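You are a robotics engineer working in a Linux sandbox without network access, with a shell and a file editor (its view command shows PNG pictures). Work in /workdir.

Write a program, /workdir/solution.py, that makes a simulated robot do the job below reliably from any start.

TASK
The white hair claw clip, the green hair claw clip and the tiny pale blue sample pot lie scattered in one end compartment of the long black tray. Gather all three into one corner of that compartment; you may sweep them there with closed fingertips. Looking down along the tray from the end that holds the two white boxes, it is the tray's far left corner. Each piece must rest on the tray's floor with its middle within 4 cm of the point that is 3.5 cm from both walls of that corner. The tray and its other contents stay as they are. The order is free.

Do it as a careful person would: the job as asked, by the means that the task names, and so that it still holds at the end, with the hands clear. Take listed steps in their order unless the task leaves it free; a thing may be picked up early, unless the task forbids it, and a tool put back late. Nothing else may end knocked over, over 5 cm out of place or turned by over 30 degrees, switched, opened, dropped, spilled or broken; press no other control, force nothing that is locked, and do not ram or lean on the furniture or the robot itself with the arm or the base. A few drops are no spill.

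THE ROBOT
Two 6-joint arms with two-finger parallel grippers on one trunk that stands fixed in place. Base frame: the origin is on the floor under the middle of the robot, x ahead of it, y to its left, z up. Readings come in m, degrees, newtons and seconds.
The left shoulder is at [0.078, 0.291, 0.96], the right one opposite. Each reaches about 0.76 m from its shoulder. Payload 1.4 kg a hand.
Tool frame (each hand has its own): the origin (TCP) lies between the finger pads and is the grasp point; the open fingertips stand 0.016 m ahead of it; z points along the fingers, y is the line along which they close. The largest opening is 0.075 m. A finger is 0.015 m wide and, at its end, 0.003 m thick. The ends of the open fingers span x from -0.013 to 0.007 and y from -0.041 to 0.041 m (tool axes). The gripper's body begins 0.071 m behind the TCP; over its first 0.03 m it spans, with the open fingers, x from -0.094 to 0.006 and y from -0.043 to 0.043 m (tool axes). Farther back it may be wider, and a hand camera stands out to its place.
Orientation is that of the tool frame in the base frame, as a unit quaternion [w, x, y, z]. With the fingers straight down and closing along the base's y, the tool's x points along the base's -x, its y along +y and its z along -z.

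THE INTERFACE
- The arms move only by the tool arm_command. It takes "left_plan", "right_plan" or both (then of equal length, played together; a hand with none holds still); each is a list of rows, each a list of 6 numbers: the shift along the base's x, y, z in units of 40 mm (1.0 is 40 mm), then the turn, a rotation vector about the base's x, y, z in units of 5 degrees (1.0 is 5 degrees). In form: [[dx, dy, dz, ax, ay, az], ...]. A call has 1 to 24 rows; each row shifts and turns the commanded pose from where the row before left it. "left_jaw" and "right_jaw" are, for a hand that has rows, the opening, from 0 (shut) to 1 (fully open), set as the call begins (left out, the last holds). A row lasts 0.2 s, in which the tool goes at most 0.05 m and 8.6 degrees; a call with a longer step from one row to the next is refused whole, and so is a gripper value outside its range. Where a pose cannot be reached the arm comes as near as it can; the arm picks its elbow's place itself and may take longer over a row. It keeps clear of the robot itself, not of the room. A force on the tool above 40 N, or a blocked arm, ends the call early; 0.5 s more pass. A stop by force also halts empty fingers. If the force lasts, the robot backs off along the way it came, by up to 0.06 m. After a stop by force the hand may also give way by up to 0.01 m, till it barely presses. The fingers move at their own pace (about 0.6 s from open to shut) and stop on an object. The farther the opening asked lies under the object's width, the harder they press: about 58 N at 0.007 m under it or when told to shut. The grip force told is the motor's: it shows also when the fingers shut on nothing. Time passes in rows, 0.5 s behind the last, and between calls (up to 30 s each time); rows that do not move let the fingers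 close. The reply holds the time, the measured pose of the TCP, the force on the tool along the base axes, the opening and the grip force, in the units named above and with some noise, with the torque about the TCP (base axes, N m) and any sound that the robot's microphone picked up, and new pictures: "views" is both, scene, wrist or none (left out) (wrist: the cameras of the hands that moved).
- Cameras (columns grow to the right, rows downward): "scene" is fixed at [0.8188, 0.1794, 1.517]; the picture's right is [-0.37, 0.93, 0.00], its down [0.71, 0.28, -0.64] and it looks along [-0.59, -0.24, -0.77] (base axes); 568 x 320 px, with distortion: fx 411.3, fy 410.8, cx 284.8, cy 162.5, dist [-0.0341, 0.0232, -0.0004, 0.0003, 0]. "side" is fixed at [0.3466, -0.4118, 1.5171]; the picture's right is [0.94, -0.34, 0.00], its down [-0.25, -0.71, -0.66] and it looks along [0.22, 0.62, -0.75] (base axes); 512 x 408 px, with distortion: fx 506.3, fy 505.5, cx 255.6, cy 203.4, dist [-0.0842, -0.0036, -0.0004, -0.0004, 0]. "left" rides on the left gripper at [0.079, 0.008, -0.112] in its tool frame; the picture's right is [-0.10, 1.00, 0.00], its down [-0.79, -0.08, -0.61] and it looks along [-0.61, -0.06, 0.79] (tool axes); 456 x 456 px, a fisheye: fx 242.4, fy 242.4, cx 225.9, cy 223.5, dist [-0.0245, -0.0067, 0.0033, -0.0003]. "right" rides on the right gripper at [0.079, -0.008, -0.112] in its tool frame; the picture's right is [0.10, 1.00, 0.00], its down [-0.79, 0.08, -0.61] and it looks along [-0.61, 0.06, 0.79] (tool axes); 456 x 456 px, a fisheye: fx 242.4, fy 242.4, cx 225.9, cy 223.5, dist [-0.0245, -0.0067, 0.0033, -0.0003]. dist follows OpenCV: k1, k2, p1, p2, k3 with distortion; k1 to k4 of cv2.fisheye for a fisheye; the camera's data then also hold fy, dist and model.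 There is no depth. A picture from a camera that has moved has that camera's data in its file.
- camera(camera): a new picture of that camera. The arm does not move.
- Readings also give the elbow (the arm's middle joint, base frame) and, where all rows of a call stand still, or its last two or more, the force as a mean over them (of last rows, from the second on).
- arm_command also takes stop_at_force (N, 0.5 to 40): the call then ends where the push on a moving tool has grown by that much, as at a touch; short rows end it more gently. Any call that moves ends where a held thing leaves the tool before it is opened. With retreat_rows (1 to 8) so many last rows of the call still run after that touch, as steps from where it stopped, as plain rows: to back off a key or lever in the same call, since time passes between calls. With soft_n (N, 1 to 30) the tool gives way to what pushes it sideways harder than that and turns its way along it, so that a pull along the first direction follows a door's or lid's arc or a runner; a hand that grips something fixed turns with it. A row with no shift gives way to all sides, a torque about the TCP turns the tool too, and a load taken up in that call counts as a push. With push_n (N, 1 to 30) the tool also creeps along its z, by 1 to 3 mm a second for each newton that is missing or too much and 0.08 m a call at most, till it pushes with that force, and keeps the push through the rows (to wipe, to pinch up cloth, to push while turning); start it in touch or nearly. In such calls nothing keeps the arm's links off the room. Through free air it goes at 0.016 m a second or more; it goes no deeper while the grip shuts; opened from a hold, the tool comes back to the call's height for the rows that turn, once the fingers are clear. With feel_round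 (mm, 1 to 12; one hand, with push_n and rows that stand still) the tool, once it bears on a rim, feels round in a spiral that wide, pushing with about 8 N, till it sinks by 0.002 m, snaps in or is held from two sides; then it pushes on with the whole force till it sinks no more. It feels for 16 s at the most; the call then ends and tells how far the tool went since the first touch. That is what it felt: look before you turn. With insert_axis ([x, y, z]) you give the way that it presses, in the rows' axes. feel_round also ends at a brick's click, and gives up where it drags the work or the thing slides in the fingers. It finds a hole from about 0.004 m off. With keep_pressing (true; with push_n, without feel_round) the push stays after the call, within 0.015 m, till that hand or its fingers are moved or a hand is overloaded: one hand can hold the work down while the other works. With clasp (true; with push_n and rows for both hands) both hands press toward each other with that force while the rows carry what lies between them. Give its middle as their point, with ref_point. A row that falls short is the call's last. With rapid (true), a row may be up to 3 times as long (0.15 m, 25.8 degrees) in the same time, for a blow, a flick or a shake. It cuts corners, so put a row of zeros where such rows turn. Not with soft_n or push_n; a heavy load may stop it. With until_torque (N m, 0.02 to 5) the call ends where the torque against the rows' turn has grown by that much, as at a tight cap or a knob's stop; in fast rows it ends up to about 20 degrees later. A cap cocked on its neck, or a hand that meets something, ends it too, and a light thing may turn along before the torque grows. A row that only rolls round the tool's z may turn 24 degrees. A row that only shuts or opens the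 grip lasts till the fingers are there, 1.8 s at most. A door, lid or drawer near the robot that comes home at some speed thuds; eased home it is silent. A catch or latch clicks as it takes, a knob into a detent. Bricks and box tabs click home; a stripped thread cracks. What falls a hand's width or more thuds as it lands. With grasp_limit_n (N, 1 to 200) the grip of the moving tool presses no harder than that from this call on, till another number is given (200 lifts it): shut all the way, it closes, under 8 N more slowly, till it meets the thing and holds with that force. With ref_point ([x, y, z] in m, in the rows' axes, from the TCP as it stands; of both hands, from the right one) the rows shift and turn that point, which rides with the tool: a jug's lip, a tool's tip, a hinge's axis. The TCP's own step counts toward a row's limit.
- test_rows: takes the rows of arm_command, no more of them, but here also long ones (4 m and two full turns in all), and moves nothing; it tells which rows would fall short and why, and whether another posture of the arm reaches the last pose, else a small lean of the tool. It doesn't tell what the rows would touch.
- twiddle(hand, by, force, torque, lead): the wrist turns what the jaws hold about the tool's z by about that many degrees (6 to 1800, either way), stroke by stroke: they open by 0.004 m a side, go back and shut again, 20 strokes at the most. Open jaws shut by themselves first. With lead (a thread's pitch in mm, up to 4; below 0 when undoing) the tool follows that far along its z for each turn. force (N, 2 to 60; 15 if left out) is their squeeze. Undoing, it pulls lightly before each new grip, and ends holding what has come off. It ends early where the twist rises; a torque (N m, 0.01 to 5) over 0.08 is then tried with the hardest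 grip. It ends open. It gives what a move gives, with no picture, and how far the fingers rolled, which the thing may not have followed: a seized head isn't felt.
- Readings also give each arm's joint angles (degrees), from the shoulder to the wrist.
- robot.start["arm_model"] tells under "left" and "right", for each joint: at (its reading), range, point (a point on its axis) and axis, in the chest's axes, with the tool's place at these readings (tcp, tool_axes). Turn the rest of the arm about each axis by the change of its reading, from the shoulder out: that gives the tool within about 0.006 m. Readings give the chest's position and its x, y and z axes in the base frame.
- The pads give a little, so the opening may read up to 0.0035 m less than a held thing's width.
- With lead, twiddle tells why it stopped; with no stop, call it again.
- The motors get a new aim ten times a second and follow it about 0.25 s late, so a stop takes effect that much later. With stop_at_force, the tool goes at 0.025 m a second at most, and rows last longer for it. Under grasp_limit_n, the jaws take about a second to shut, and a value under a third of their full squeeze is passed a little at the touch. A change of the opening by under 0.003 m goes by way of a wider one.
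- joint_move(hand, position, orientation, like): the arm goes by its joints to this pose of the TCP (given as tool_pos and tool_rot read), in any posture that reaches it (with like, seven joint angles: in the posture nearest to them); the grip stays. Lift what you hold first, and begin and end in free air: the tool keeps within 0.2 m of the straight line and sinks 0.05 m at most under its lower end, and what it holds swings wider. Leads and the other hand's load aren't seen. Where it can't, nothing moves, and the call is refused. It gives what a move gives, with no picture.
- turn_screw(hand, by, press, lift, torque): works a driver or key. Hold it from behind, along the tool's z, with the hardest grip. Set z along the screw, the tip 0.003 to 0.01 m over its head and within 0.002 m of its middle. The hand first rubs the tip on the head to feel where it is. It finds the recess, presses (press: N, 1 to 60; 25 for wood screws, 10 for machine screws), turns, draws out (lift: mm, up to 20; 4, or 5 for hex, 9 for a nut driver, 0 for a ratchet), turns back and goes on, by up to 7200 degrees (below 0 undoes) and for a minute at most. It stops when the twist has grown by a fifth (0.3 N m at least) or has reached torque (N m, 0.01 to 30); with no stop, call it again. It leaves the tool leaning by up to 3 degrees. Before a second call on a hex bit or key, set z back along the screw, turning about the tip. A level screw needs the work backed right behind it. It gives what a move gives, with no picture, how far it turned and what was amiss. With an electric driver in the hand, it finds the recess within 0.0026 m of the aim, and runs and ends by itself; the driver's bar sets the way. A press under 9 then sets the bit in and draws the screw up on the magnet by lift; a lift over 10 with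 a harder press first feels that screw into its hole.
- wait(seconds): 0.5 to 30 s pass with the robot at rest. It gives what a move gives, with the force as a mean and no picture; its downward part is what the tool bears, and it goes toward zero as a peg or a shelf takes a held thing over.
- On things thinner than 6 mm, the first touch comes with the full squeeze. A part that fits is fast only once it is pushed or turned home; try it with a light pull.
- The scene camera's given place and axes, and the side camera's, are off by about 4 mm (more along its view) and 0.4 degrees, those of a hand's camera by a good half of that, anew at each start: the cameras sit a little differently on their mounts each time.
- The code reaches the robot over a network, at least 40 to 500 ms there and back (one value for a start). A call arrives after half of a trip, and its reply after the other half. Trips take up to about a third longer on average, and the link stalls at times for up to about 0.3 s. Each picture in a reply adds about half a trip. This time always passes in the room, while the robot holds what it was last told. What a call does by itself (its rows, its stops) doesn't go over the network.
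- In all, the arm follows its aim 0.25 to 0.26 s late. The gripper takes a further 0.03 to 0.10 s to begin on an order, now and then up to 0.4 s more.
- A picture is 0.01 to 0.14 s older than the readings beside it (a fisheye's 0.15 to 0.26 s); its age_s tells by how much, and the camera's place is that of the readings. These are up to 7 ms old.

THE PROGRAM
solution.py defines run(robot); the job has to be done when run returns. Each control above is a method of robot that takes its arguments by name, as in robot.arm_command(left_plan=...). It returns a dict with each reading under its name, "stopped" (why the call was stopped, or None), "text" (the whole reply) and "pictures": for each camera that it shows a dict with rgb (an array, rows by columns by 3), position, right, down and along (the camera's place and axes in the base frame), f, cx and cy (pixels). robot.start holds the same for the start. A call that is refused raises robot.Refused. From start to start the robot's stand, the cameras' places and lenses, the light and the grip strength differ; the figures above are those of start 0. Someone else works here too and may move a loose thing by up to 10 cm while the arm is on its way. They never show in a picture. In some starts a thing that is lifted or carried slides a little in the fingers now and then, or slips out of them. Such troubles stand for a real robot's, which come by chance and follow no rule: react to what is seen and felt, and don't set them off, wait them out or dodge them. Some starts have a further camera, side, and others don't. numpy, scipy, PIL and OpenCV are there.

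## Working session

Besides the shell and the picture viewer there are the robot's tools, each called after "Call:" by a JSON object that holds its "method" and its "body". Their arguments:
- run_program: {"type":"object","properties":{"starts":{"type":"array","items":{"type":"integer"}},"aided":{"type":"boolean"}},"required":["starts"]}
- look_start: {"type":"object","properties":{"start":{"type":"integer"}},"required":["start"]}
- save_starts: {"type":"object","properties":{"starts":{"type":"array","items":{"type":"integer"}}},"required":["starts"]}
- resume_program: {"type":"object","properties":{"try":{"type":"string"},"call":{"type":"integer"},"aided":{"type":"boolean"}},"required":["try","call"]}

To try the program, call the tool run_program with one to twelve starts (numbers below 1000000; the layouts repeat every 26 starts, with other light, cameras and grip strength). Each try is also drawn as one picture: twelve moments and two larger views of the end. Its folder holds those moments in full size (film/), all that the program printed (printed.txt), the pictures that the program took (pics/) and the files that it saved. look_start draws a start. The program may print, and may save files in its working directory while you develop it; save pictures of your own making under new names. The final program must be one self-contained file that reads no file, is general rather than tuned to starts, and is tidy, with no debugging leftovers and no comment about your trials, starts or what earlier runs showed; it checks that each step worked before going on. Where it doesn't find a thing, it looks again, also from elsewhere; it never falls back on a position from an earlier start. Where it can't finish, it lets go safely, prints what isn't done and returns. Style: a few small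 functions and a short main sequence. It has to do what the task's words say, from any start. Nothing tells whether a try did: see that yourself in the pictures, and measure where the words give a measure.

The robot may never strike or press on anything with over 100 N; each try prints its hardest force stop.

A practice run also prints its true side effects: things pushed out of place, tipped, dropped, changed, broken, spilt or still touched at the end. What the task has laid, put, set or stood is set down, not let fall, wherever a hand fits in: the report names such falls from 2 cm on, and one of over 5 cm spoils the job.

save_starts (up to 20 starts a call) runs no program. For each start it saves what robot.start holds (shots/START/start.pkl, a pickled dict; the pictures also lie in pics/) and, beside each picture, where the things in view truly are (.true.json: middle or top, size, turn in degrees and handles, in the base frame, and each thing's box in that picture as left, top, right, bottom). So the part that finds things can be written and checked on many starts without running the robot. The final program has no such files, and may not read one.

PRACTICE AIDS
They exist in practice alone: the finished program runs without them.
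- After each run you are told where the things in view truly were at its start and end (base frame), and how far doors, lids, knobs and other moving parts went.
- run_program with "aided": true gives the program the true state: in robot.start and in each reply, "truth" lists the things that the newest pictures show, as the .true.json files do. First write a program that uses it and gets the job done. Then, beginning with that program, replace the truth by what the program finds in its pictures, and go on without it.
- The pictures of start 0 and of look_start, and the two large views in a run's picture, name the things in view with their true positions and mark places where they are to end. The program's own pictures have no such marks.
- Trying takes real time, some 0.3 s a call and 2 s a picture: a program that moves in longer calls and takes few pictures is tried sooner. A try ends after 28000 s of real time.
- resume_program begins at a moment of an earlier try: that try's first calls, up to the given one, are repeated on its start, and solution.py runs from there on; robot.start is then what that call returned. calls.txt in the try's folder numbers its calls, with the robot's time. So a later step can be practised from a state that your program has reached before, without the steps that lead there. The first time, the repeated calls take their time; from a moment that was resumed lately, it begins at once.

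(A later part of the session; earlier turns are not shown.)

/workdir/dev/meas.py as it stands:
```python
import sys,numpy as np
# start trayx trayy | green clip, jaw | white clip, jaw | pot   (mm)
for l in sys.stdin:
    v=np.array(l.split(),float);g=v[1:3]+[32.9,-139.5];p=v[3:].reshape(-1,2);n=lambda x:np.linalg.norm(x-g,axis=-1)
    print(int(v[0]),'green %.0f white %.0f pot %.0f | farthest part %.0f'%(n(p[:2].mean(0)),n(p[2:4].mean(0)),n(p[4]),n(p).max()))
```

Call:
{"method": "run_program", "body": {"starts": [2604,2609,2614,2623,130012,130017,130018,130011,780016,780013,780002,780025]}}

```text
start 2604: the program ran to its end; ended at 251 s after 61 calls; force stops 0; side effects: none; picture: runs/017_start2604/film.png
truly, at the start (base frame, m): sample pot middle [0.5, 0.061, 0.808], turned -90.0 degrees; lift-out tray lash compartment top [0.5, 0.031, 0.803], turned -90.0 degrees; hair claw clip middle [0.459, 0.005, 0.816], turned -90.0 degrees; hair claw clip middle [0.453, 0.051, 0.815], turned -90.0 degrees; hoop earring middle [0.463, 0.145, 0.805], turned -80.0 degrees; hair claw jaw middle [0.463, 0.051, 0.812], turned to -0.0 degrees (shut 0.0, open 50.0); blotting sheet box middle [0.466, 0.269, 0.814], turned -91.0 degrees; lift-out tray middle [0.5, 0.15, 0.826], turned -90.0 degrees; sample pot lid middle [0.5, 0.061, 0.814], turned -90.0 degrees; hair claw jaw middle [0.47, 0.005, 0.813], turned to -0.0 degrees (shut 0.0, open 50.0); earring card middle [0.528, 0.15, 0.803], turned -76.0 degrees; hoop earring middle [0.531, 0.154, 0.805], turned 180.0 degrees; nail gem box middle [0.534, 0.269, 0.814], turned -89.0 degrees; rinsing bowl middle [0.69, 0.24, 0.828], turned -90.0 degrees; bronzer compact lid middle [0.69, 0.1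, 0.813], turned to -0.0 degrees (shut 0.0, open 120.0); bronzer compact middle [0.69, 0.1, 0.804], turned -90.0 degrees
truly, at the end (base frame, m): sample pot middle [0.547, -0.001, 0.808], turned -92.0 degrees; lift-out tray lash compartment top [0.5, 0.031, 0.803], turned -90.0 degrees; hair claw clip middle [0.513, -0.006, 0.816], turned -100.0 degrees; hair claw clip middle [0.533, 0.026, 0.815], turned -112.0 degrees; hoop earring middle [0.463, 0.145, 0.805], turned -80.0 degrees; blotting sheet box middle [0.466, 0.269, 0.814], turned -91.0 degrees; lift-out tray middle [0.5, 0.15, 0.826], turned -90.0 degrees; earring card middle [0.528, 0.15, 0.803], turned -76.0 degrees; hoop earring middle [0.531, 0.154, 0.805], turned 180.0 degrees; nail gem box middle [0.534, 0.269, 0.814], turned -89.0 degrees; hair claw jaw middle [0.523, -0.009, 0.813], turned to -0.0 degrees (shut 0.0, open 50.0); hair claw jaw middle [0.542, 0.022, 0.812], turned to -0.0 degrees (shut 0.0, open 50.0); sample pot lid middle [0.547, -0.001, 0.814], turned -92.0 degrees; rinsing bowl middle [0.69, 0.24, 0.828], turned -90.0 degrees; bronzer compact lid middle [0.69, 0.1, 0.813], turned to -0.0 degrees (shut 0.0, open 120.0)
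truly, parts that move: hair claw jaw turns from 0 (shut) to 50 (open) degrees: -0 at the start, -0 to -0 on the way, -0 at the end; hair claw jaw turns from 0 (shut) to 50 (open) degrees: -0 at the start, -0 to -0 on the way, -0 at the end; bronzer compact lid turns from 0 (shut) to 120 (open) degrees: -0 at the start, -0 to -0 on the way, -0 at the end; hair claw jaw turns from 0 (shut) to 50 (open) degrees: -0 at the start, -0 to -0 on the way, -0 at the end; hair claw jaw turns from 0 (shut) to 50 (open) degrees: -0 at the start, -0 to -0 on the way, -0 at the end; hair claw jaw turns from 0 (shut) to 50 (open) degrees: -0 at the start, -0 to -0 on the way, -0 at the end; hair claw jaw turns from 0 (shut) to 50 (open) degrees: -0 at the start, -0 to -0 on the way, -0 at the end; hair claw jaw turns from 0 (shut) to 50 (open) degrees: -0 at the start, -0 to -0 on the way, -0 at the end
Done: all three pieces lie in the corner.

start 2609: the program ran to its end; ended at 233 s after 62 calls; force stops 0; side effects: none; picture: runs/017_start2609/film.png
truly, at the start (base frame, m): sample pot middle [0.5, -0.039, 0.808], turned -90.0 degrees; lift-out tray lash compartment top [0.5, -0.069, 0.803], turned -90.0 degrees; hair claw clip middle [0.459, -0.095, 0.816], turned -90.0 degrees; hair claw clip middle [0.453, -0.049, 0.815], turned -90.0 degrees; hoop earring middle [0.463, 0.045, 0.805], turned -80.0 degrees; hair claw jaw middle [0.47, -0.095, 0.813], turned to -0.0 degrees (shut 0.0, open 50.0); blotting sheet box middle [0.466, 0.169, 0.814], turned -91.0 degrees; hair claw jaw middle [0.463, -0.049, 0.812], turned to -0.0 degrees (shut 0.0, open 50.0); lift-out tray middle [0.5, 0.05, 0.826], turned -90.0 degrees; sample pot lid middle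 [0.5, -0.039, 0.814], turned -90.0 degrees; earring card middle [0.528, 0.05, 0.803], turned -76.0 degrees; hoop earring middle [0.531, 0.054, 0.805], turned 180.0 degrees; nail gem box middle [0.534, 0.169, 0.814], turned -89.0 degrees
truly, at the end (base frame, m): sample pot middle [0.516, -0.097, 0.808], turned -82.0 degrees; lift-out tray lash compartment top [0.5, -0.069, 0.803], turned -90.0 degrees; hair claw clip middle [0.542, -0.1, 0.816], turned -95.0 degrees; hair claw clip middle [0.523, -0.068, 0.815], turned -107.0 degrees; hoop earring middle [0.463, 0.045, 0.805], turned -80.0 degrees; blotting sheet box middle [0.466, 0.169, 0.814], turned -91.0 degrees; lift-out tray middle [0.5, 0.05, 0.826], turned -90.0 degrees; sample pot lid middle [0.516, -0.097, 0.814], turned -82.0 degrees; earring card middle [0.528, 0.05, 0.803], turned -76.0 degrees; hair claw jaw middle [0.533, -0.072, 0.812], turned to -0.0 degrees (shut 0.0, open 50.0); hoop earring middle [0.531, 0.054, 0.805], turned 180.0 degrees; hair claw jaw middle [0.552, -0.102, 0.813], turned to -0.0 degrees (shut 0.0, open 50.0); nail gem box middle [0.534, 0.169, 0.814], turned -89.0 degrees
truly, parts that move: hair claw jaw turns from 0 (shut) to 50 (open) degrees: -0 at the start, -0 to -0 on the way, -0 at the end; hair claw jaw turns from 0 (shut) to 50 (open) degrees: -0 at the start, -0 to -0 on the way, -0 at the end; straightener arm turns from 0 (shut) to 7 (open) degrees: -0 at the start, -0 to -0 on the way, -0 at the end; bronzer compact lid turns from 0 (shut) to 120 (open) degrees: -0 at the start, -0 to -0 on the way, -0 at the end; hair claw jaw turns from 0 (shut) to 50 (open) degrees: -0 at the start, -0 to -0 on the way, -0 at the end; hair claw jaw turns from 0 (shut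) to 50 (open) degrees: -0 at the start, -0 to -0 on the way, -0 at the end; hair claw jaw turns from 0 (shut) to 50 (open) degrees: -0 at the start, -0 to -0 on the way, -0 at the end; hair claw jaw turns from 0 (shut) to 50 (open) degrees: -0 at the start, -0 to -0 on the way, -0 at the end
Done: all three pieces lie in the corner.

start 2614: the program ran to its end; ended at 209 s after 61 calls; force stops 0; side effects: none; picture: runs/017_start2614/film.png
truly, at the start (base frame, m): sample pot middle [0.55, -0.039, 0.808], turned -90.0 degrees; lift-out tray lash compartment top [0.55, -0.069, 0.803], turned -90.0 degrees; hair claw clip middle [0.509, -0.095, 0.816], turned -90.0 degrees; hair claw clip middle [0.503, -0.049, 0.815], turned -90.0 degrees; hair claw jaw middle [0.52, -0.095, 0.813], turned to -0.0 degrees (shut 0.0, open 50.0); hair claw jaw middle [0.513, -0.049, 0.812], turned to -0.0 degrees (shut 0.0, open 50.0); hoop earring middle [0.513, 0.045, 0.805], turned -80.0 degrees; blotting sheet box middle [0.516, 0.169, 0.814], turned -91.0 degrees; sample pot lid middle [0.55, -0.039, 0.814], turned -90.0 degrees; lift-out tray middle [0.55, 0.05, 0.826], turned -90.0 degrees; earring card middle [0.578, 0.05, 0.803], turned -76.0 degrees; hoop earring middle [0.581, 0.054, 0.805], turned 180.0 degrees; nail gem box middle [0.584, 0.169, 0.814], turned -89.0 degrees
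truly, at the end (base frame, m): sample pot middle [0.572, -0.104, 0.808], turned -85.0 degrees; lift-out tray lash compartment top [0.55, -0.069, 0.803], turned -90.0 degrees; hair claw clip middle [0.592, -0.091, 0.816], turned -85.0 degrees; hair claw clip middle [0.567, -0.063, 0.815], turned -89.0 degrees; hoop earring middle [0.513, 0.045, 0.805], turned -80.0 degrees; blotting sheet box middle [0.516, 0.169, 0.814], turned -91.0 degrees; sample pot lid middle [0.572, -0.104, 0.814], turned -85.0 degrees; lift-out tray middle [0.55, 0.05, 0.826], turned -90.0 degrees; hair claw jaw middle [0.577, -0.063, 0.812], turned to -0.0 degrees (shut 0.0, open 50.0); hair claw jaw middle [0.602, -0.091, 0.813], turned to -0.0 degrees (shut 0.0, open 50.0); earring card middle [0.578, 0.05, 0.803], turned -76.0 degrees; hoop earring middle [0.581, 0.054, 0.805], turned -180.0 degrees; nail gem box middle [0.584, 0.169, 0.814], turned -89.0 degrees
truly, parts that move: hair claw jaw turns from 0 (shut) to 50 (open) degrees: -0 at the start, -0 to -0 on the way, -0 at the end; hair claw jaw turns from 0 (shut) to 50 (open) degrees: -0 at the start, -0 to -0 on the way, -0 at the end; straightener arm turns from 0 (shut) to 7 (open) degrees: -0 at the start, -0 to -0 on the way, -0 at the end; bronzer compact lid turns from 0 (shut) to 120 (open) degrees: -0 at the start, -0 to -0 on the way, -0 at the end; hair claw jaw turns from 0 (shut) to 50 (open) degrees: -0 at the start, -0 to -0 on the way, -0 at the end; hair claw jaw turns from 0 (shut) to 50 (open) degrees: -0 at the start, -0 to -0 on the way, -0 at the end; hair claw jaw turns from 0 (shut) to 50 (open) degrees: -0 at the start, -0 to -0 on the way, -0 at the end; hair claw jaw turns from 0 (shut) to 50 (open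) degrees: -0 at the start, -0 to -0 on the way, -0 at the end
Done: all three pieces lie in the corner.

start 2623: the program ran to its end; ended at 232 s after 62 calls; force stops 0; side effects: none; picture: runs/017_start2623/film.png
truly, at the start (base frame, m): sample pot middle [0.5, 0.011, 0.808], turned -90.0 degrees; lift-out tray lash compartment top [0.5, -0.019, 0.803], turned -90.0 degrees; hair claw clip middle [0.459, -0.045, 0.816], turned -90.0 degrees; hair claw clip middle [0.453, 0.001, 0.815], turned -90.0 degrees; hair claw jaw middle [0.47, -0.045, 0.813], turned to -0.0 degrees (shut 0.0, open 50.0); hoop earring middle [0.463, 0.095, 0.805], turned -80.0 degrees; hair claw jaw middle [0.463, 0.001, 0.812], turned to -0.0 degrees (shut 0.0, open 50.0); lift-out tray middle [0.5, 0.1, 0.826], turned -90.0 degrees; blotting sheet box middle [0.466, 0.219, 0.814], turned -91.0 degrees; sample pot lid middle [0.5, 0.011, 0.814], turned -90.0 degrees; earring card middle [0.528, 0.1, 0.803], turned -76.0 degrees; hoop earring middle [0.531, 0.104, 0.805], turned 180.0 degrees; nail gem box middle [0.534, 0.219, 0.814], turned -89.0 degrees
truly, at the end (base frame, m): sample pot middle [0.522, -0.051, 0.808], turned -93.0 degrees; lift-out tray lash compartment top [0.5, -0.019, 0.803], turned -90.0 degrees; hair claw clip middle [0.541, -0.05, 0.816], turned -92.0 degrees; hair claw clip middle [0.515, -0.021, 0.815], turned -110.0 degrees; hoop earring middle [0.463, 0.095, 0.805], turned -80.0 degrees; lift-out tray middle [0.5, 0.1, 0.826], turned -90.0 degrees; blotting sheet box middle [0.466, 0.219, 0.814], turned -91.0 degrees; sample pot lid middle [0.522, -0.051, 0.814], turned -93.0 degrees; hair claw jaw middle [0.524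, -0.024, 0.812], turned to -0.0 degrees (shut 0.0, open 50.0); earring card middle [0.528, 0.1, 0.803], turned -76.0 degrees; hoop earring middle [0.531, 0.104, 0.805], turned 180.0 degrees; hair claw jaw middle [0.552, -0.051, 0.813], turned to -0.0 degrees (shut 0.0, open 50.0); nail gem box middle [0.534, 0.219, 0.814], turned -89.0 degrees
truly, parts that move: hair claw jaw turns from 0 (shut) to 50 (open) degrees: -0 at the start, -0 to -0 on the way, -0 at the end; hair claw jaw turns from 0 (shut) to 50 (open) degrees: -0 at the start, -0 to -0 on the way, -0 at the end; straightener arm turns from 0 (shut) to 7 (open) degrees: -0 at the start, -0 to -0 on the way, -0 at the end; bronzer compact lid turns from 0 (shut) to 120 (open) degrees: -0 at the start, -0 to -0 on the way, -0 at the end; hair claw jaw turns from 0 (shut) to 50 (open) degrees: -0 at the start, -0 to -0 on the way, -0 at the end; hair claw jaw turns from 0 (shut) to 50 (open) degrees: -0 at the start, -0 to -0 on the way, -0 at the end; hair claw jaw turns from 0 (shut) to 50 (open) degrees: -0 at the start, -0 to -0 on the way, -0 at the end; hair claw jaw turns from 0 (shut) to 50 (open) degrees: -0 at the start, -0 to -0 on the way, -0 at the end
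Done: all three pieces lie in the corner.

start 130012: the program ran to its end; ended at 240 s after 60 calls; force stops 0; side effects: none; picture: runs/017_start130012/film.png
truly, at the start (base frame, m): sample pot middle [0.5, 0.061, 0.808], turned -90.0 degrees; lift-out tray lash compartment top [0.5, 0.031, 0.803], turned -90.0 degrees; hair claw clip middle [0.459, 0.005, 0.816], turned -90.0 degrees; hair claw clip middle [0.453, 0.051, 0.815], turned -90.0 degrees; hoop earring middle [0.463, 0.145, 0.805], turned -80.0 degrees; hair claw jaw middle [0.463, 0.051, 0.812], turned to -0.0 degrees (shut 0.0, open 50.0); lift-out tray middle [0.5, 0.15, 0.826], turned -90.0 degrees; blotting sheet box middle [0.466, 0.269, 0.814], turned -91.0 degrees; sample pot lid middle [0.5, 0.061, 0.814], turned -90.0 degrees; hair claw jaw middle [0.47, 0.005, 0.813], turned to -0.0 degrees (shut 0.0, open 50.0); earring card middle [0.528, 0.15, 0.803], turned -76.0 degrees; hoop earring middle [0.531, 0.154, 0.805], turned 180.0 degrees; nail gem box middle [0.534, 0.269, 0.814], turned -89.0 degrees; bronzer compact lid middle [0.69, 0.1, 0.813], turned to -0.0 degrees (shut 0.0, open 120.0); bronzer compact middle [0.69, 0.1, 0.804], turned -90.0 degrees; rinsing bowl middle [0.69, 0.24, 0.828], turned -90.0 degrees
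truly, at the end (base frame, m): sample pot middle [0.546, -0.001, 0.808], turned -93.0 degrees; lift-out tray lash compartment top [0.5, 0.031, 0.803], turned -90.0 degrees; hair claw clip middle [0.514, -0.002, 0.816], turned -97.0 degrees; hair claw clip middle [0.527, 0.032, 0.815], turned -104.0 degrees; hoop earring middle [0.463, 0.145, 0.805], turned -80.0 degrees; lift-out tray middle [0.5, 0.15, 0.826], turned -90.0 degrees; blotting sheet box middle [0.466, 0.269, 0.814], turned -91.0 degrees; earring card middle [0.528, 0.15, 0.803], turned -76.0 degrees; hoop earring middle [0.531, 0.154, 0.805], turned -180.0 degrees; hair claw jaw middle [0.537, 0.029, 0.812], turned to -0.0 degrees (shut 0.0, open 50.0); nail gem box middle [0.534, 0.269, 0.814], turned -89.0 degrees; hair claw jaw middle [0.525, -0.004, 0.813], turned to -0.0 degrees (shut 0.0, open 50.0); sample pot lid middle [0.546, -0.001, 0.814], turned -93.0 degrees; bronzer compact lid middle [0.69, 0.1, 0.813], turned to -0.0 degrees (shut 0.0, open 120.0); bronzer compact middle [0.69, 0.1, 0.804], turned -90.0 degrees; rinsing bowl middle [0.69, 0.24, 0.828], turned -90.0 degrees
truly, parts that move: hair claw jaw turns from 0 (shut) to 50 (open) degrees: -0 at the start, -0 to -0 on the way, -0 at the end; hair claw jaw turns from 0 (shut) to 50 (open) degrees: -0 at the start, -0 to -0 on the way, -0 at the end; bronzer compact lid turns from 0 (shut) to 120 (open) degrees: -0 at the start, -0 to -0 on the way, -0 at the end; make-up case left latch turns from 0 (shut) to 120 (open) degrees: -0 at the start, -0 to -0 on the way, -0 at the end; hair claw jaw turns from 0 (shut) to 50 (open) degrees: -0 at the start, -0 to -0 on the way, -0 at the end; hair claw jaw turns from 0 (shut) to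 50 (open) degrees: -0 at the start, -0 to -0 on the way, -0 at the end; hair claw jaw turns from 0 (shut) to 50 (open) degrees: -0 at the start, -0 to -0 on the way, -0 at the end; hair claw jaw turns from 0 (shut) to 50 (open) degrees: -0 at the start, -0 to -0 on the way, -0 at the end
Done: all three pieces lie in the corner.

start 130017: the program ran to its end; ended at 224 s after 64 calls; force stops 0; side effects: none; picture: runs/017_start130017/film.png
truly, at the start (base frame, m): sample pot middle [0.5, -0.039, 0.808], turned -90.0 degrees; lift-out tray lash compartment top [0.5, -0.069, 0.803], turned -90.0 degrees; hair claw clip middle [0.459, -0.095, 0.816], turned -90.0 degrees; hair claw clip middle [0.453, -0.049, 0.815], turned -90.0 degrees; hair claw jaw middle [0.47, -0.095, 0.813], turned to -0.0 degrees (shut 0.0, open 50.0); hoop earring middle [0.463, 0.045, 0.805], turned -80.0 degrees; hair claw jaw middle [0.463, -0.049, 0.812], turned to -0.0 degrees (shut 0.0, open 50.0); lift-out tray middle [0.5, 0.05, 0.826], turned -90.0 degrees; blotting sheet box middle [0.466, 0.169, 0.814], turned -91.0 degrees; sample pot lid middle [0.5, -0.039, 0.814], turned -90.0 degrees; earring card middle [0.528, 0.05, 0.803], turned -76.0 degrees; hoop earring middle [0.531, 0.054, 0.805], turned 180.0 degrees; nail gem box middle [0.534, 0.169, 0.814], turned -89.0 degrees
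truly, at the end (base frame, m): sample pot middle [0.521, -0.105, 0.808], turned -81.0 degrees; lift-out tray lash compartment top [0.5, -0.069, 0.803], turned -90.0 degrees; hair claw clip middle [0.542, -0.102, 0.816], turned -95.0 degrees; hair claw clip middle [0.519, -0.069, 0.815], turned -100.0 degrees; hoop earring middle [0.463, 0.045, 0.805], turned -80.0 degrees; lift-out tray middle [0.5, 0.05, 0.826], turned -90.0 degrees; blotting sheet box middle [0.466, 0.169, 0.814], turned -91.0 degrees; sample pot lid middle [0.521, -0.105, 0.814], turned -81.0 degrees; hair claw jaw middle [0.529, -0.071, 0.812], turned to -0.0 degrees (shut 0.0, open 50.0); earring card middle [0.528, 0.05, 0.803], turned -76.0 degrees; hair claw jaw middle [0.553, -0.103, 0.813], turned to -0.0 degrees (shut 0.0, open 50.0); hoop earring middle [0.531, 0.054, 0.805], turned 180.0 degrees; nail gem box middle [0.534, 0.169, 0.814], turned -89.0 degrees
truly, parts that move: hair claw jaw turns from 0 (shut) to 50 (open) degrees: -0 at the start, -0 to -0 on the way, -0 at the end; hair claw jaw turns from 0 (shut) to 50 (open) degrees: -0 at the start, -0 to -0 on the way, -0 at the end; straightener arm turns from 0 (shut) to 7 (open) degrees: -0 at the start, -0 to -0 on the way, -0 at the end; bronzer compact lid turns from 0 (shut) to 120 (open) degrees: -0 at the start, -0 to -0 on the way, -0 at the end; hair claw jaw turns from 0 (shut) to 50 (open) degrees: -0 at the start, -0 to -0 on the way, -0 at the end; hair claw jaw turns from 0 (shut) to 50 (open) degrees: -0 at the start, -0 to -0 on the way, -0 at the end; hair claw jaw turns from 0 (shut) to 50 (open) degrees: -0 at the start, -0 to -0 on the way, -0 at the end; hair claw jaw turns from 0 (shut) to 50 (open) degrees: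 -0 at the start, -0 to -0 on the way, -0 at the end
Done: all three pieces lie in the corner.

start 130018: the program ran to its end; ended at 205 s after 56 calls; force stops 0; side effects: none; picture: runs/017_start130018/film.png
truly, at the start (base frame, m): sample pot middle [0.55, -0.039, 0.808], turned -90.0 degrees; lift-out tray lash compartment top [0.55, -0.069, 0.803], turned -90.0 degrees; hair claw clip middle [0.509, -0.095, 0.816], turned -90.0 degrees; hair claw clip middle [0.503, -0.049, 0.815], turned -90.0 degrees; hair claw jaw middle [0.52, -0.095, 0.813], turned to -0.0 degrees (shut 0.0, open 50.0); hair claw jaw middle [0.513, -0.049, 0.812], turned to -0.0 degrees (shut 0.0, open 50.0); blotting sheet box middle [0.516, 0.169, 0.814], turned -91.0 degrees; hoop earring middle [0.513, 0.045, 0.805], turned -80.0 degrees; sample pot lid middle [0.55, -0.039, 0.814], turned -90.0 degrees; lift-out tray middle [0.55, 0.05, 0.826], turned -90.0 degrees; earring card middle [0.578, 0.05, 0.803], turned -76.0 degrees; hoop earring middle [0.581, 0.054, 0.805], turned 180.0 degrees; nail gem box middle [0.584, 0.169, 0.814], turned -89.0 degrees
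truly, at the end (base frame, m): sample pot middle [0.589, -0.072, 0.808], turned -83.0 degrees; lift-out tray lash compartment top [0.55, -0.069, 0.803], turned -90.0 degrees; hair claw clip middle [0.586, -0.105, 0.816], turned -100.0 degrees; hair claw clip middle [0.555, -0.083, 0.815], turned -125.0 degrees; blotting sheet box middle [0.516, 0.169, 0.814], turned -91.0 degrees; hoop earring middle [0.513, 0.045, 0.805], turned -80.0 degrees; hair claw jaw middle [0.563, -0.089, 0.812], turned to -0.0 degrees (shut 0.0, open 50.0); lift-out tray middle [0.55, 0.05, 0.826], turned -90.0 degrees; sample pot lid middle [0.589, -0.072, 0.814], turned -83.0 degrees; hair claw jaw middle [0.597, -0.108, 0.813], turned to -0.0 degrees (shut 0.0, open 50.0); earring card middle [0.578, 0.05, 0.803], turned -76.0 degrees; hoop earring middle [0.581, 0.054, 0.805], turned -180.0 degrees; nail gem box middle [0.584, 0.169, 0.814], turned -89.0 degrees
truly, parts that move: hair claw jaw turns from 0 (shut) to 50 (open) degrees: -0 at the start, -0 to -0 on the way, -0 at the end; hair claw jaw turns from 0 (shut) to 50 (open) degrees: -0 at the start, -0 to -0 on the way, -0 at the end; straightener arm turns from 0 (shut) to 7 (open) degrees: -0 at the start, -0 to -0 on the way, -0 at the end; bronzer compact lid turns from 0 (shut) to 120 (open) degrees: -0 at the start, -0 to -0 on the way, -0 at the end; hair claw jaw turns from 0 (shut) to 50 (open) degrees: -0 at the start, -0 to -0 on the way, -0 at the end; hair claw jaw turns from 0 (shut) to 50 (open) degrees: -0 at the start, -0 to -0 on the way, -0 at the end; hair claw jaw turns from 0 (shut) to 50 (open) degrees: -0 at the start, -0 to -0 on the way, -0 at the end; hair claw jaw turns from 0 (shut) to 50 (open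) degrees: -0 at the start, -0 to -0 on the way, -0 at the end
Done: all three pieces lie in the corner.

start 130011: the program ran to its end; ended at 260 s after 61 calls; force stops 0; side effects: none; picture: runs/017_start130011/film.png
truly, at the start (base frame, m): sample pot middle [0.5, 0.011, 0.808], turned -90.0 degrees; lift-out tray lash compartment top [0.5, -0.019, 0.803], turned -90.0 degrees; hair claw clip middle [0.459, -0.045, 0.816], turned -90.0 degrees; hair claw clip middle [0.453, 0.001, 0.815], turned -90.0 degrees; hoop earring middle [0.463, 0.095, 0.805], turned -80.0 degrees; blotting sheet box middle [0.466, 0.219, 0.814], turned -91.0 degrees; hair claw jaw middle [0.47, -0.045, 0.813], turned to -0.0 degrees (shut 0.0, open 50.0); lift-out tray middle [0.5, 0.1, 0.826], turned -90.0 degrees; hair claw jaw middle [0.463, 0.001, 0.812], turned to -0.0 degrees (shut 0.0, open 50.0); sample pot lid middle [0.5, 0.011, 0.814], turned -90.0 degrees; earring card middle [0.528, 0.1, 0.803], turned -76.0 degrees; hoop earring middle [0.531, 0.104, 0.805], turned 180.0 degrees; nail gem box middle [0.534, 0.219, 0.814], turned -89.0 degrees; rinsing bowl middle [0.69, 0.19, 0.828], turned -90.0 degrees; bronzer compact lid middle [0.69, 0.05, 0.813], turned to -0.0 degrees (shut 0.0, open 120.0); bronzer compact middle [0.69, 0.05, 0.804], turned -90.0 degrees
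truly, at the end (base frame, m): sample pot middle [0.525, -0.057, 0.808], turned -94.0 degrees; lift-out tray lash compartment top [0.5, -0.019, 0.803], turned -90.0 degrees; hair claw clip middle [0.542, -0.043, 0.816], turned -90.0 degrees; hair claw clip middle [0.52, -0.019, 0.815], turned -102.0 degrees; hoop earring middle [0.463, 0.095, 0.805], turned -80.0 degrees; blotting sheet box middle [0.466, 0.219, 0.814], turned -91.0 degrees; lift-out tray middle [0.5, 0.1, 0.826], turned -90.0 degrees; sample pot lid middle [0.525, -0.057, 0.814], turned -94.0 degrees; earring card middle [0.528, 0.1, 0.803], turned -76.0 degrees; hoop earring middle [0.531, 0.104, 0.805], turned 180.0 degrees; nail gem box middle [0.534, 0.219, 0.814], turned -89.0 degrees; hair claw jaw middle [0.53, -0.022, 0.812], turned to -0.0 degrees (shut 0.0, open 50.0); hair claw jaw middle [0.553, -0.044, 0.813], turned to -0.0 degrees (shut 0.0, open 50.0); rinsing bowl middle [0.69, 0.19, 0.828], turned -90.0 degrees; bronzer compact lid middle [0.69, 0.05, 0.813], turned to -0.0 degrees (shut 0.0, open 120.0); bronzer compact middle [0.69, 0.05, 0.804], turned -90.0 degrees
truly, parts that move: hair claw jaw turns from 0 (shut) to 50 (open) degrees: -0 at the start, -0 to -0 on the way, -0 at the end; hair claw jaw turns from 0 (shut) to 50 (open) degrees: -0 at the start, -0 to -0 on the way, -0 at the end; bronzer compact lid turns from 0 (shut) to 120 (open) degrees: -0 at the start, -0 to -0 on the way, -0 at the end; straightener arm turns from 0 (shut) to 7 (open) degrees: -0 at the start, -0 to -0 on the way, -0 at the end; hair claw jaw turns from 0 (shut) to 50 (open) degrees: -0 at the start, -0 to -0 on the way, -0 at the end; hair claw jaw turns from 0 (shut) to 50 (open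) degrees: -0 at the start, -0 to -0 on the way, -0 at the end; hair claw jaw turns from 0 (shut) to 50 (open) degrees: -0 at the start, -0 to -0 on the way, -0 at the end; hair claw jaw turns from 0 (shut) to 50 (open) degrees: -0 at the start, -0 to -0 on the way, -0 at the end
Done: all three pieces lie in the corner.

start 780016: the program ran to its end; ended at 254 s after 59 calls; force stops 0; side effects: none; picture: runs/017_start780016/film.png
truly, at the start (base frame, m): lift-out tray lash compartment top [0.5, 0.031, 0.803], turned -90.0 degrees; hair claw clip middle [0.459, 0.005, 0.816], turned -90.0 degrees; hair claw clip middle [0.453, 0.051, 0.815], turned -90.0 degrees; hair claw jaw middle [0.47, 0.005, 0.813], turned to -0.0 degrees (shut 0.0, open 50.0); hair claw jaw middle [0.463, 0.051, 0.812], turned to -0.0 degrees (shut 0.0, open 50.0); sample pot lid middle [0.5, 0.061, 0.814], turned -90.0 degrees; blotting sheet box middle [0.466, 0.269, 0.814], turned -91.0 degrees; hoop earring middle [0.463, 0.145, 0.805], turned -80.0 degrees; lift-out tray middle [0.5, 0.15, 0.826], turned -90.0 degrees; nail gem box middle [0.534, 0.269, 0.814], turned -89.0 degrees; earring card middle [0.528, 0.15, 0.803], turned -76.0 degrees; hoop earring middle [0.531, 0.154, 0.805], turned 180.0 degrees
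truly, at the end (base frame, m): lift-out tray lash compartment top [0.5, 0.031, 0.803], turned -90.0 degrees; hair claw clip middle [0.54, -0.002, 0.816], turned -95.0 degrees; hair claw clip middle [0.512, 0.022, 0.815], turned -117.0 degrees; hair claw jaw middle [0.521, 0.017, 0.812], turned to -0.0 degrees (shut 0.0, open 50.0); hair claw jaw middle [0.551, -0.004, 0.813], turned to -0.0 degrees (shut 0.0, open 50.0); blotting sheet box middle [0.466, 0.269, 0.814], turned -91.0 degrees; sample pot lid middle [0.544, 0.028, 0.814], turned -80.0 degrees; hoop earring middle [0.463, 0.145, 0.805], turned -80.0 degrees; lift-out tray middle [0.5, 0.15, 0.826], turned -90.0 degrees; nail gem box middle [0.534, 0.269, 0.814], turned -89.0 degrees; earring card middle [0.528, 0.15, 0.803], turned -76.0 degrees; hoop earring middle [0.531, 0.154, 0.805], turned -180.0 degrees
truly, parts that move: hair claw jaw turns from 0 (shut) to 50 (open) degrees: -0 at the start, -0 to -0 on the way, -0 at the end; hair claw jaw turns from 0 (shut) to 50 (open) degrees: -0 at the start, -0 to -0 on the way, -0 at the end; bronzer compact lid turns from 0 (shut) to 120 (open) degrees: -0 at the start, -0 to -0 on the way, -0 at the end; hair claw jaw turns from 0 (shut) to 50 (open) degrees: -0 at the start, -0 to -0 on the way, -0 at the end; hair claw jaw turns from 0 (shut) to 50 (open) degrees: -0 at the start, -0 to -0 on the way, -0 at the end; hair claw jaw turns from 0 (shut) to 50 (open) degrees: -0 at the start, -0 to -0 on the way, -0 at the end; hair claw jaw turns from 0 (shut) to 50 (open) degrees: -0 at the start, -0 to -0 on the way, -0 at the end; hair claw jaw turns from 0 (shut) to 50 (open) degrees: -0 at the start, -0 to -0 on the way, -0 at the end
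Done: all three pieces lie in the corner.

start 780013: the program ran to its end; ended at 204 s after 63 calls; force stops 0; side effects: none; picture: runs/017_start780013/film.png
truly, at the start (base frame, m): sample pot middle [0.5, -0.039, 0.808], turned -90.0 degrees; lift-out tray lash compartment top [0.5, -0.069, 0.803], turned -90.0 degrees; hair claw clip middle [0.459, -0.095, 0.816], turned -90.0 degrees; hair claw clip middle [0.453, -0.049, 0.815], turned -90.0 degrees; hair claw jaw middle [0.47, -0.095, 0.813], turned to -0.0 degrees (shut 0.0, open 50.0); hoop earring middle [0.463, 0.045, 0.805], turned -80.0 degrees; hair claw jaw middle [0.463, -0.049, 0.812], turned to -0.0 degrees (shut 0.0, open 50.0); lift-out tray middle [0.5, 0.05, 0.826], turned -90.0 degrees; blotting sheet box middle [0.466, 0.169, 0.814], turned -91.0 degrees; sample pot lid middle [0.5, -0.039, 0.814], turned -90.0 degrees; earring card middle [0.528, 0.05, 0.803], turned -76.0 degrees; hoop earring middle [0.531, 0.054, 0.805], turned 180.0 degrees; nail gem box middle [0.534, 0.169, 0.814], turned -89.0 degrees
truly, at the end (base frame, m): sample pot middle [0.523, -0.103, 0.808], turned -98.0 degrees; lift-out tray lash compartment top [0.5, -0.069, 0.803], turned -90.0 degrees; hair claw clip middle [0.541, -0.1, 0.816], turned -95.0 degrees; hair claw clip middle [0.517, -0.074, 0.815], turned -114.0 degrees; hoop earring middle [0.463, 0.045, 0.805], turned -80.0 degrees; lift-out tray middle [0.5, 0.05, 0.826], turned -90.0 degrees; blotting sheet box middle [0.466, 0.169, 0.814], turned -91.0 degrees; sample pot lid middle [0.523, -0.103, 0.814], turned -98.0 degrees; hair claw jaw middle [0.526, -0.079, 0.812], turned to -0.0 degrees (shut 0.0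, open 50.0); hair claw jaw middle [0.552, -0.101, 0.813], turned to -0.0 degrees (shut 0.0, open 50.0); earring card middle [0.528, 0.05, 0.803], turned -76.0 degrees; hoop earring middle [0.531, 0.054, 0.805], turned 180.0 degrees; nail gem box middle [0.534, 0.169, 0.814], turned -89.0 degrees
truly, parts that move: hair claw jaw turns from 0 (shut) to 50 (open) degrees: -0 at the start, -0 to -0 on the way, -0 at the end; hair claw jaw turns from 0 (shut) to 50 (open) degrees: -0 at the start, -0 to -0 on the way, -0 at the end; straightener arm turns from 0 (shut) to 7 (open) degrees: -0 at the start, -0 to -0 on the way, -0 at the end; bronzer compact lid turns from 0 (shut) to 120 (open) degrees: -0 at the start, -0 to -0 on the way, -0 at the end; hair claw jaw turns from 0 (shut) to 50 (open) degrees: -0 at the start, -0 to -0 on the way, -0 at the end; hair claw jaw turns from 0 (shut) to 50 (open) degrees: -0 at the start, -0 to -0 on the way, -0 at the end; hair claw jaw turns from 0 (shut) to 50 (open) degrees: -0 at the start, -0 to -0 on the way, -0 at the end; hair claw jaw turns from 0 (shut) to 50 (open) degrees: -0 at the start, -0 to -0 on the way, -0 at the end
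Done: all three pieces lie in the corner.

start 780002: the program ran to its end; ended at 280 s after 71 calls; force stops 0; side effects: none; picture: runs/017_start780002/film.png
truly, at the start (base frame, m): sample pot middle [0.55, -0.039, 0.808], turned -90.0 degrees; lift-out tray lash compartment top [0.55, -0.069, 0.803], turned -90.0 degrees; hair claw clip middle [0.509, -0.095, 0.816], turned -90.0 degrees; hair claw clip middle [0.503, -0.049, 0.815], turned -90.0 degrees; hair claw jaw middle [0.52, -0.095, 0.813], turned to -0.0 degrees (shut 0.0, open 50.0); hair claw jaw middle [0.513, -0.049, 0.812], turned to -0.0 degrees (shut 0.0, open 50.0); hoop earring middle [0.513, 0.045, 0.805], turned -80.0 degrees; blotting sheet box middle [0.516, 0.169, 0.814], turned -91.0 degrees; sample pot lid middle [0.55, -0.039, 0.814], turned -90.0 degrees; lift-out tray middle [0.55, 0.05, 0.826], turned -90.0 degrees; earring card middle [0.578, 0.05, 0.803], turned -76.0 degrees; hoop earring middle [0.581, 0.054, 0.805], turned 180.0 degrees; nail gem box middle [0.584, 0.169, 0.814], turned -89.0 degrees
truly, at the end (base frame, m): sample pot middle [0.563, -0.098, 0.808], turned -86.0 degrees; lift-out tray lash compartment top [0.55, -0.069, 0.803], turned -90.0 degrees; hair claw clip middle [0.587, -0.104, 0.816], turned -100.0 degrees; hair claw clip middle [0.58, -0.063, 0.815], turned -95.0 degrees; hoop earring middle [0.513, 0.045, 0.805], turned -80.0 degrees; blotting sheet box middle [0.516, 0.169, 0.814], turned -91.0 degrees; sample pot lid middle [0.563, -0.098, 0.814], turned -86.0 degrees; lift-out tray middle [0.55, 0.05, 0.826], turned -90.0 degrees; hair claw jaw middle [0.598, -0.106, 0.813], turned to -0.0 degrees (shut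 0.0, open 50.0); hair claw jaw middle [0.59, -0.065, 0.812], turned to -0.0 degrees (shut 0.0, open 50.0); earring card middle [0.578, 0.05, 0.803], turned -76.0 degrees; hoop earring middle [0.581, 0.054, 0.805], turned -180.0 degrees; nail gem box middle [0.584, 0.169, 0.814], turned -89.0 degrees
truly, parts that move: hair claw jaw turns from 0 (shut) to 50 (open) degrees: -0 at the start, -0 to -0 on the way, -0 at the end; hair claw jaw turns from 0 (shut) to 50 (open) degrees: -0 at the start, -0 to -0 on the way, -0 at the end; straightener arm turns from 0 (shut) to 7 (open) degrees: -0 at the start, -0 to -0 on the way, -0 at the end; bronzer compact lid turns from 0 (shut) to 120 (open) degrees: -0 at the start, -0 to -0 on the way, -0 at the end; hair claw jaw turns from 0 (shut) to 50 (open) degrees: -0 at the start, -0 to -0 on the way, -0 at the end; hair claw jaw turns from 0 (shut) to 50 (open) degrees: -0 at the start, -0 to -0 on the way, -0 at the end; hair claw jaw turns from 0 (shut) to 50 (open) degrees: -0 at the start, -0 to -0 on the way, -0 at the end; hair claw jaw turns from 0 (shut) to 50 (open) degrees: -0 at the start, -0 to -0 on the way, -0 at the end
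Done: all three pieces lie in the corner.

start 780025: the program ran to its end; ended at 266 s after 75 calls; force stops 0; side effects: none; picture: runs/017_start780025/film.png
truly, at the start (base frame, m): sample pot middle [0.5, 0.011, 0.808], turned -90.0 degrees; lift-out tray lash compartment top [0.5, -0.019, 0.803], turned -90.0 degrees; hair claw clip middle [0.459, -0.045, 0.816], turned -90.0 degrees; hair claw clip middle [0.453, 0.001, 0.815], turned -90.0 degrees; hoop earring middle [0.463, 0.095, 0.805], turned -80.0 degrees; blotting sheet box middle [0.466, 0.219, 0.814], turned -91.0 degrees; lift-out tray middle [0.5, 0.1, 0.826], turned -90.0 degrees; hair claw jaw middle [0.463, 0.001, 0.812], turned to -0.0 degrees (shut 0.0, open 50.0); hair claw jaw middle [0.47, -0.045, 0.813], turned to -0.0 degrees (shut 0.0, open 50.0); sample pot lid middle [0.5, 0.011, 0.814], turned -90.0 degrees; earring card middle [0.528, 0.1, 0.803], turned -76.0 degrees; hoop earring middle [0.531, 0.104, 0.805], turned 180.0 degrees; nail gem box middle [0.534, 0.219, 0.814], turned -89.0 degrees; rinsing bowl middle [0.69, 0.19, 0.828], turned -90.0 degrees; bronzer compact lid middle [0.69, 0.05, 0.813], turned to -0.0 degrees (shut 0.0, open 120.0); bronzer compact middle [0.69, 0.05, 0.804], turned -90.0 degrees
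truly, at the end (base frame, m): sample pot middle [0.52, -0.056, 0.808], turned -98.0 degrees; lift-out tray lash compartment top [0.5, -0.019, 0.803], turned -90.0 degrees; hair claw clip middle [0.542, -0.047, 0.816], turned -92.0 degrees; hair claw clip middle [0.519, -0.022, 0.815], turned -92.0 degrees; hoop earring middle [0.463, 0.095, 0.805], turned -80.0 degrees; blotting sheet box middle [0.466, 0.219, 0.814], turned -91.0 degrees; lift-out tray middle [0.5, 0.1, 0.826], turned -90.0 degrees; earring card middle [0.528, 0.1, 0.803], turned -76.0 degrees; hoop earring middle [0.531, 0.104, 0.805], turned 180.0 degrees; nail gem box middle [0.534, 0.219, 0.814], turned -89.0 degrees; sample pot lid middle [0.52, -0.056, 0.814], turned -98.0 degrees; hair claw jaw middle [0.529, -0.023, 0.812], turned to -0.0 degrees (shut 0.0, open 50.0); hair claw jaw middle [0.553, -0.048, 0.813], turned to -0.0 degrees (shut 0.0, open 50.0); rinsing bowl middle [0.69, 0.19, 0.828], turned -90.0 degrees; bronzer compact lid middle [0.69, 0.05, 0.813], turned to -0.0 degrees (shut 0.0, open 120.0); bronzer compact middle [0.69, 0.05, 0.804], turned -90.0 degrees
truly, parts that move: hair claw jaw turns from 0 (shut) to 50 (open) degrees: -0 at the start, -0 to -0 on the way, -0 at the end; hair claw jaw turns from 0 (shut) to 50 (open) degrees: -0 at the start, -0 to -0 on the way, -0 at the end; bronzer compact lid turns from 0 (shut) to 120 (open) degrees: -0 at the start, -0 to -0 on the way, -0 at the end; straightener arm turns from 0 (shut) to 7 (open) degrees: -0 at the start, -0 to -0 on the way, -0 at the end; hair claw jaw turns from 0 (shut) to 50 (open) degrees: -0 at the start, -0 to -0 on the way, -0 at the end; hair claw jaw turns from 0 (shut) to 50 (open)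 degrees: -0 at the start, -0 to -0 on the way, -0 at the end; hair claw jaw turns from 0 (shut) to 50 (open) degrees: -0 at the start, -0 to -0 on the way, -0 at the end; hair claw jaw turns from 0 (shut) to 50 (open) degrees: -0 at the start, -0 to -0 on the way, -0 at the end
Done: all three pieces lie in the corner.
```

```bash
cd /workdir && md5sum solution.py && wc solution.py && ls runs | tail -14 && ls runs/017_start2614 && (python dev/meas.py 2>&1 | tail -30)
```

```text
e457d88361e3630cba45c64cebd3434e  solution.py
  807  5201 40687 solution.py
016_start81
016_start92
017_start130011
017_start130012
017_start130017
017_start130018
017_start2604
017_start2609
017_start2614
017_start2623
017_start780002
017_start780013
017_start780016
017_start780025
calls.txt
film
film.png
pics
printed.txt
solution.py
```

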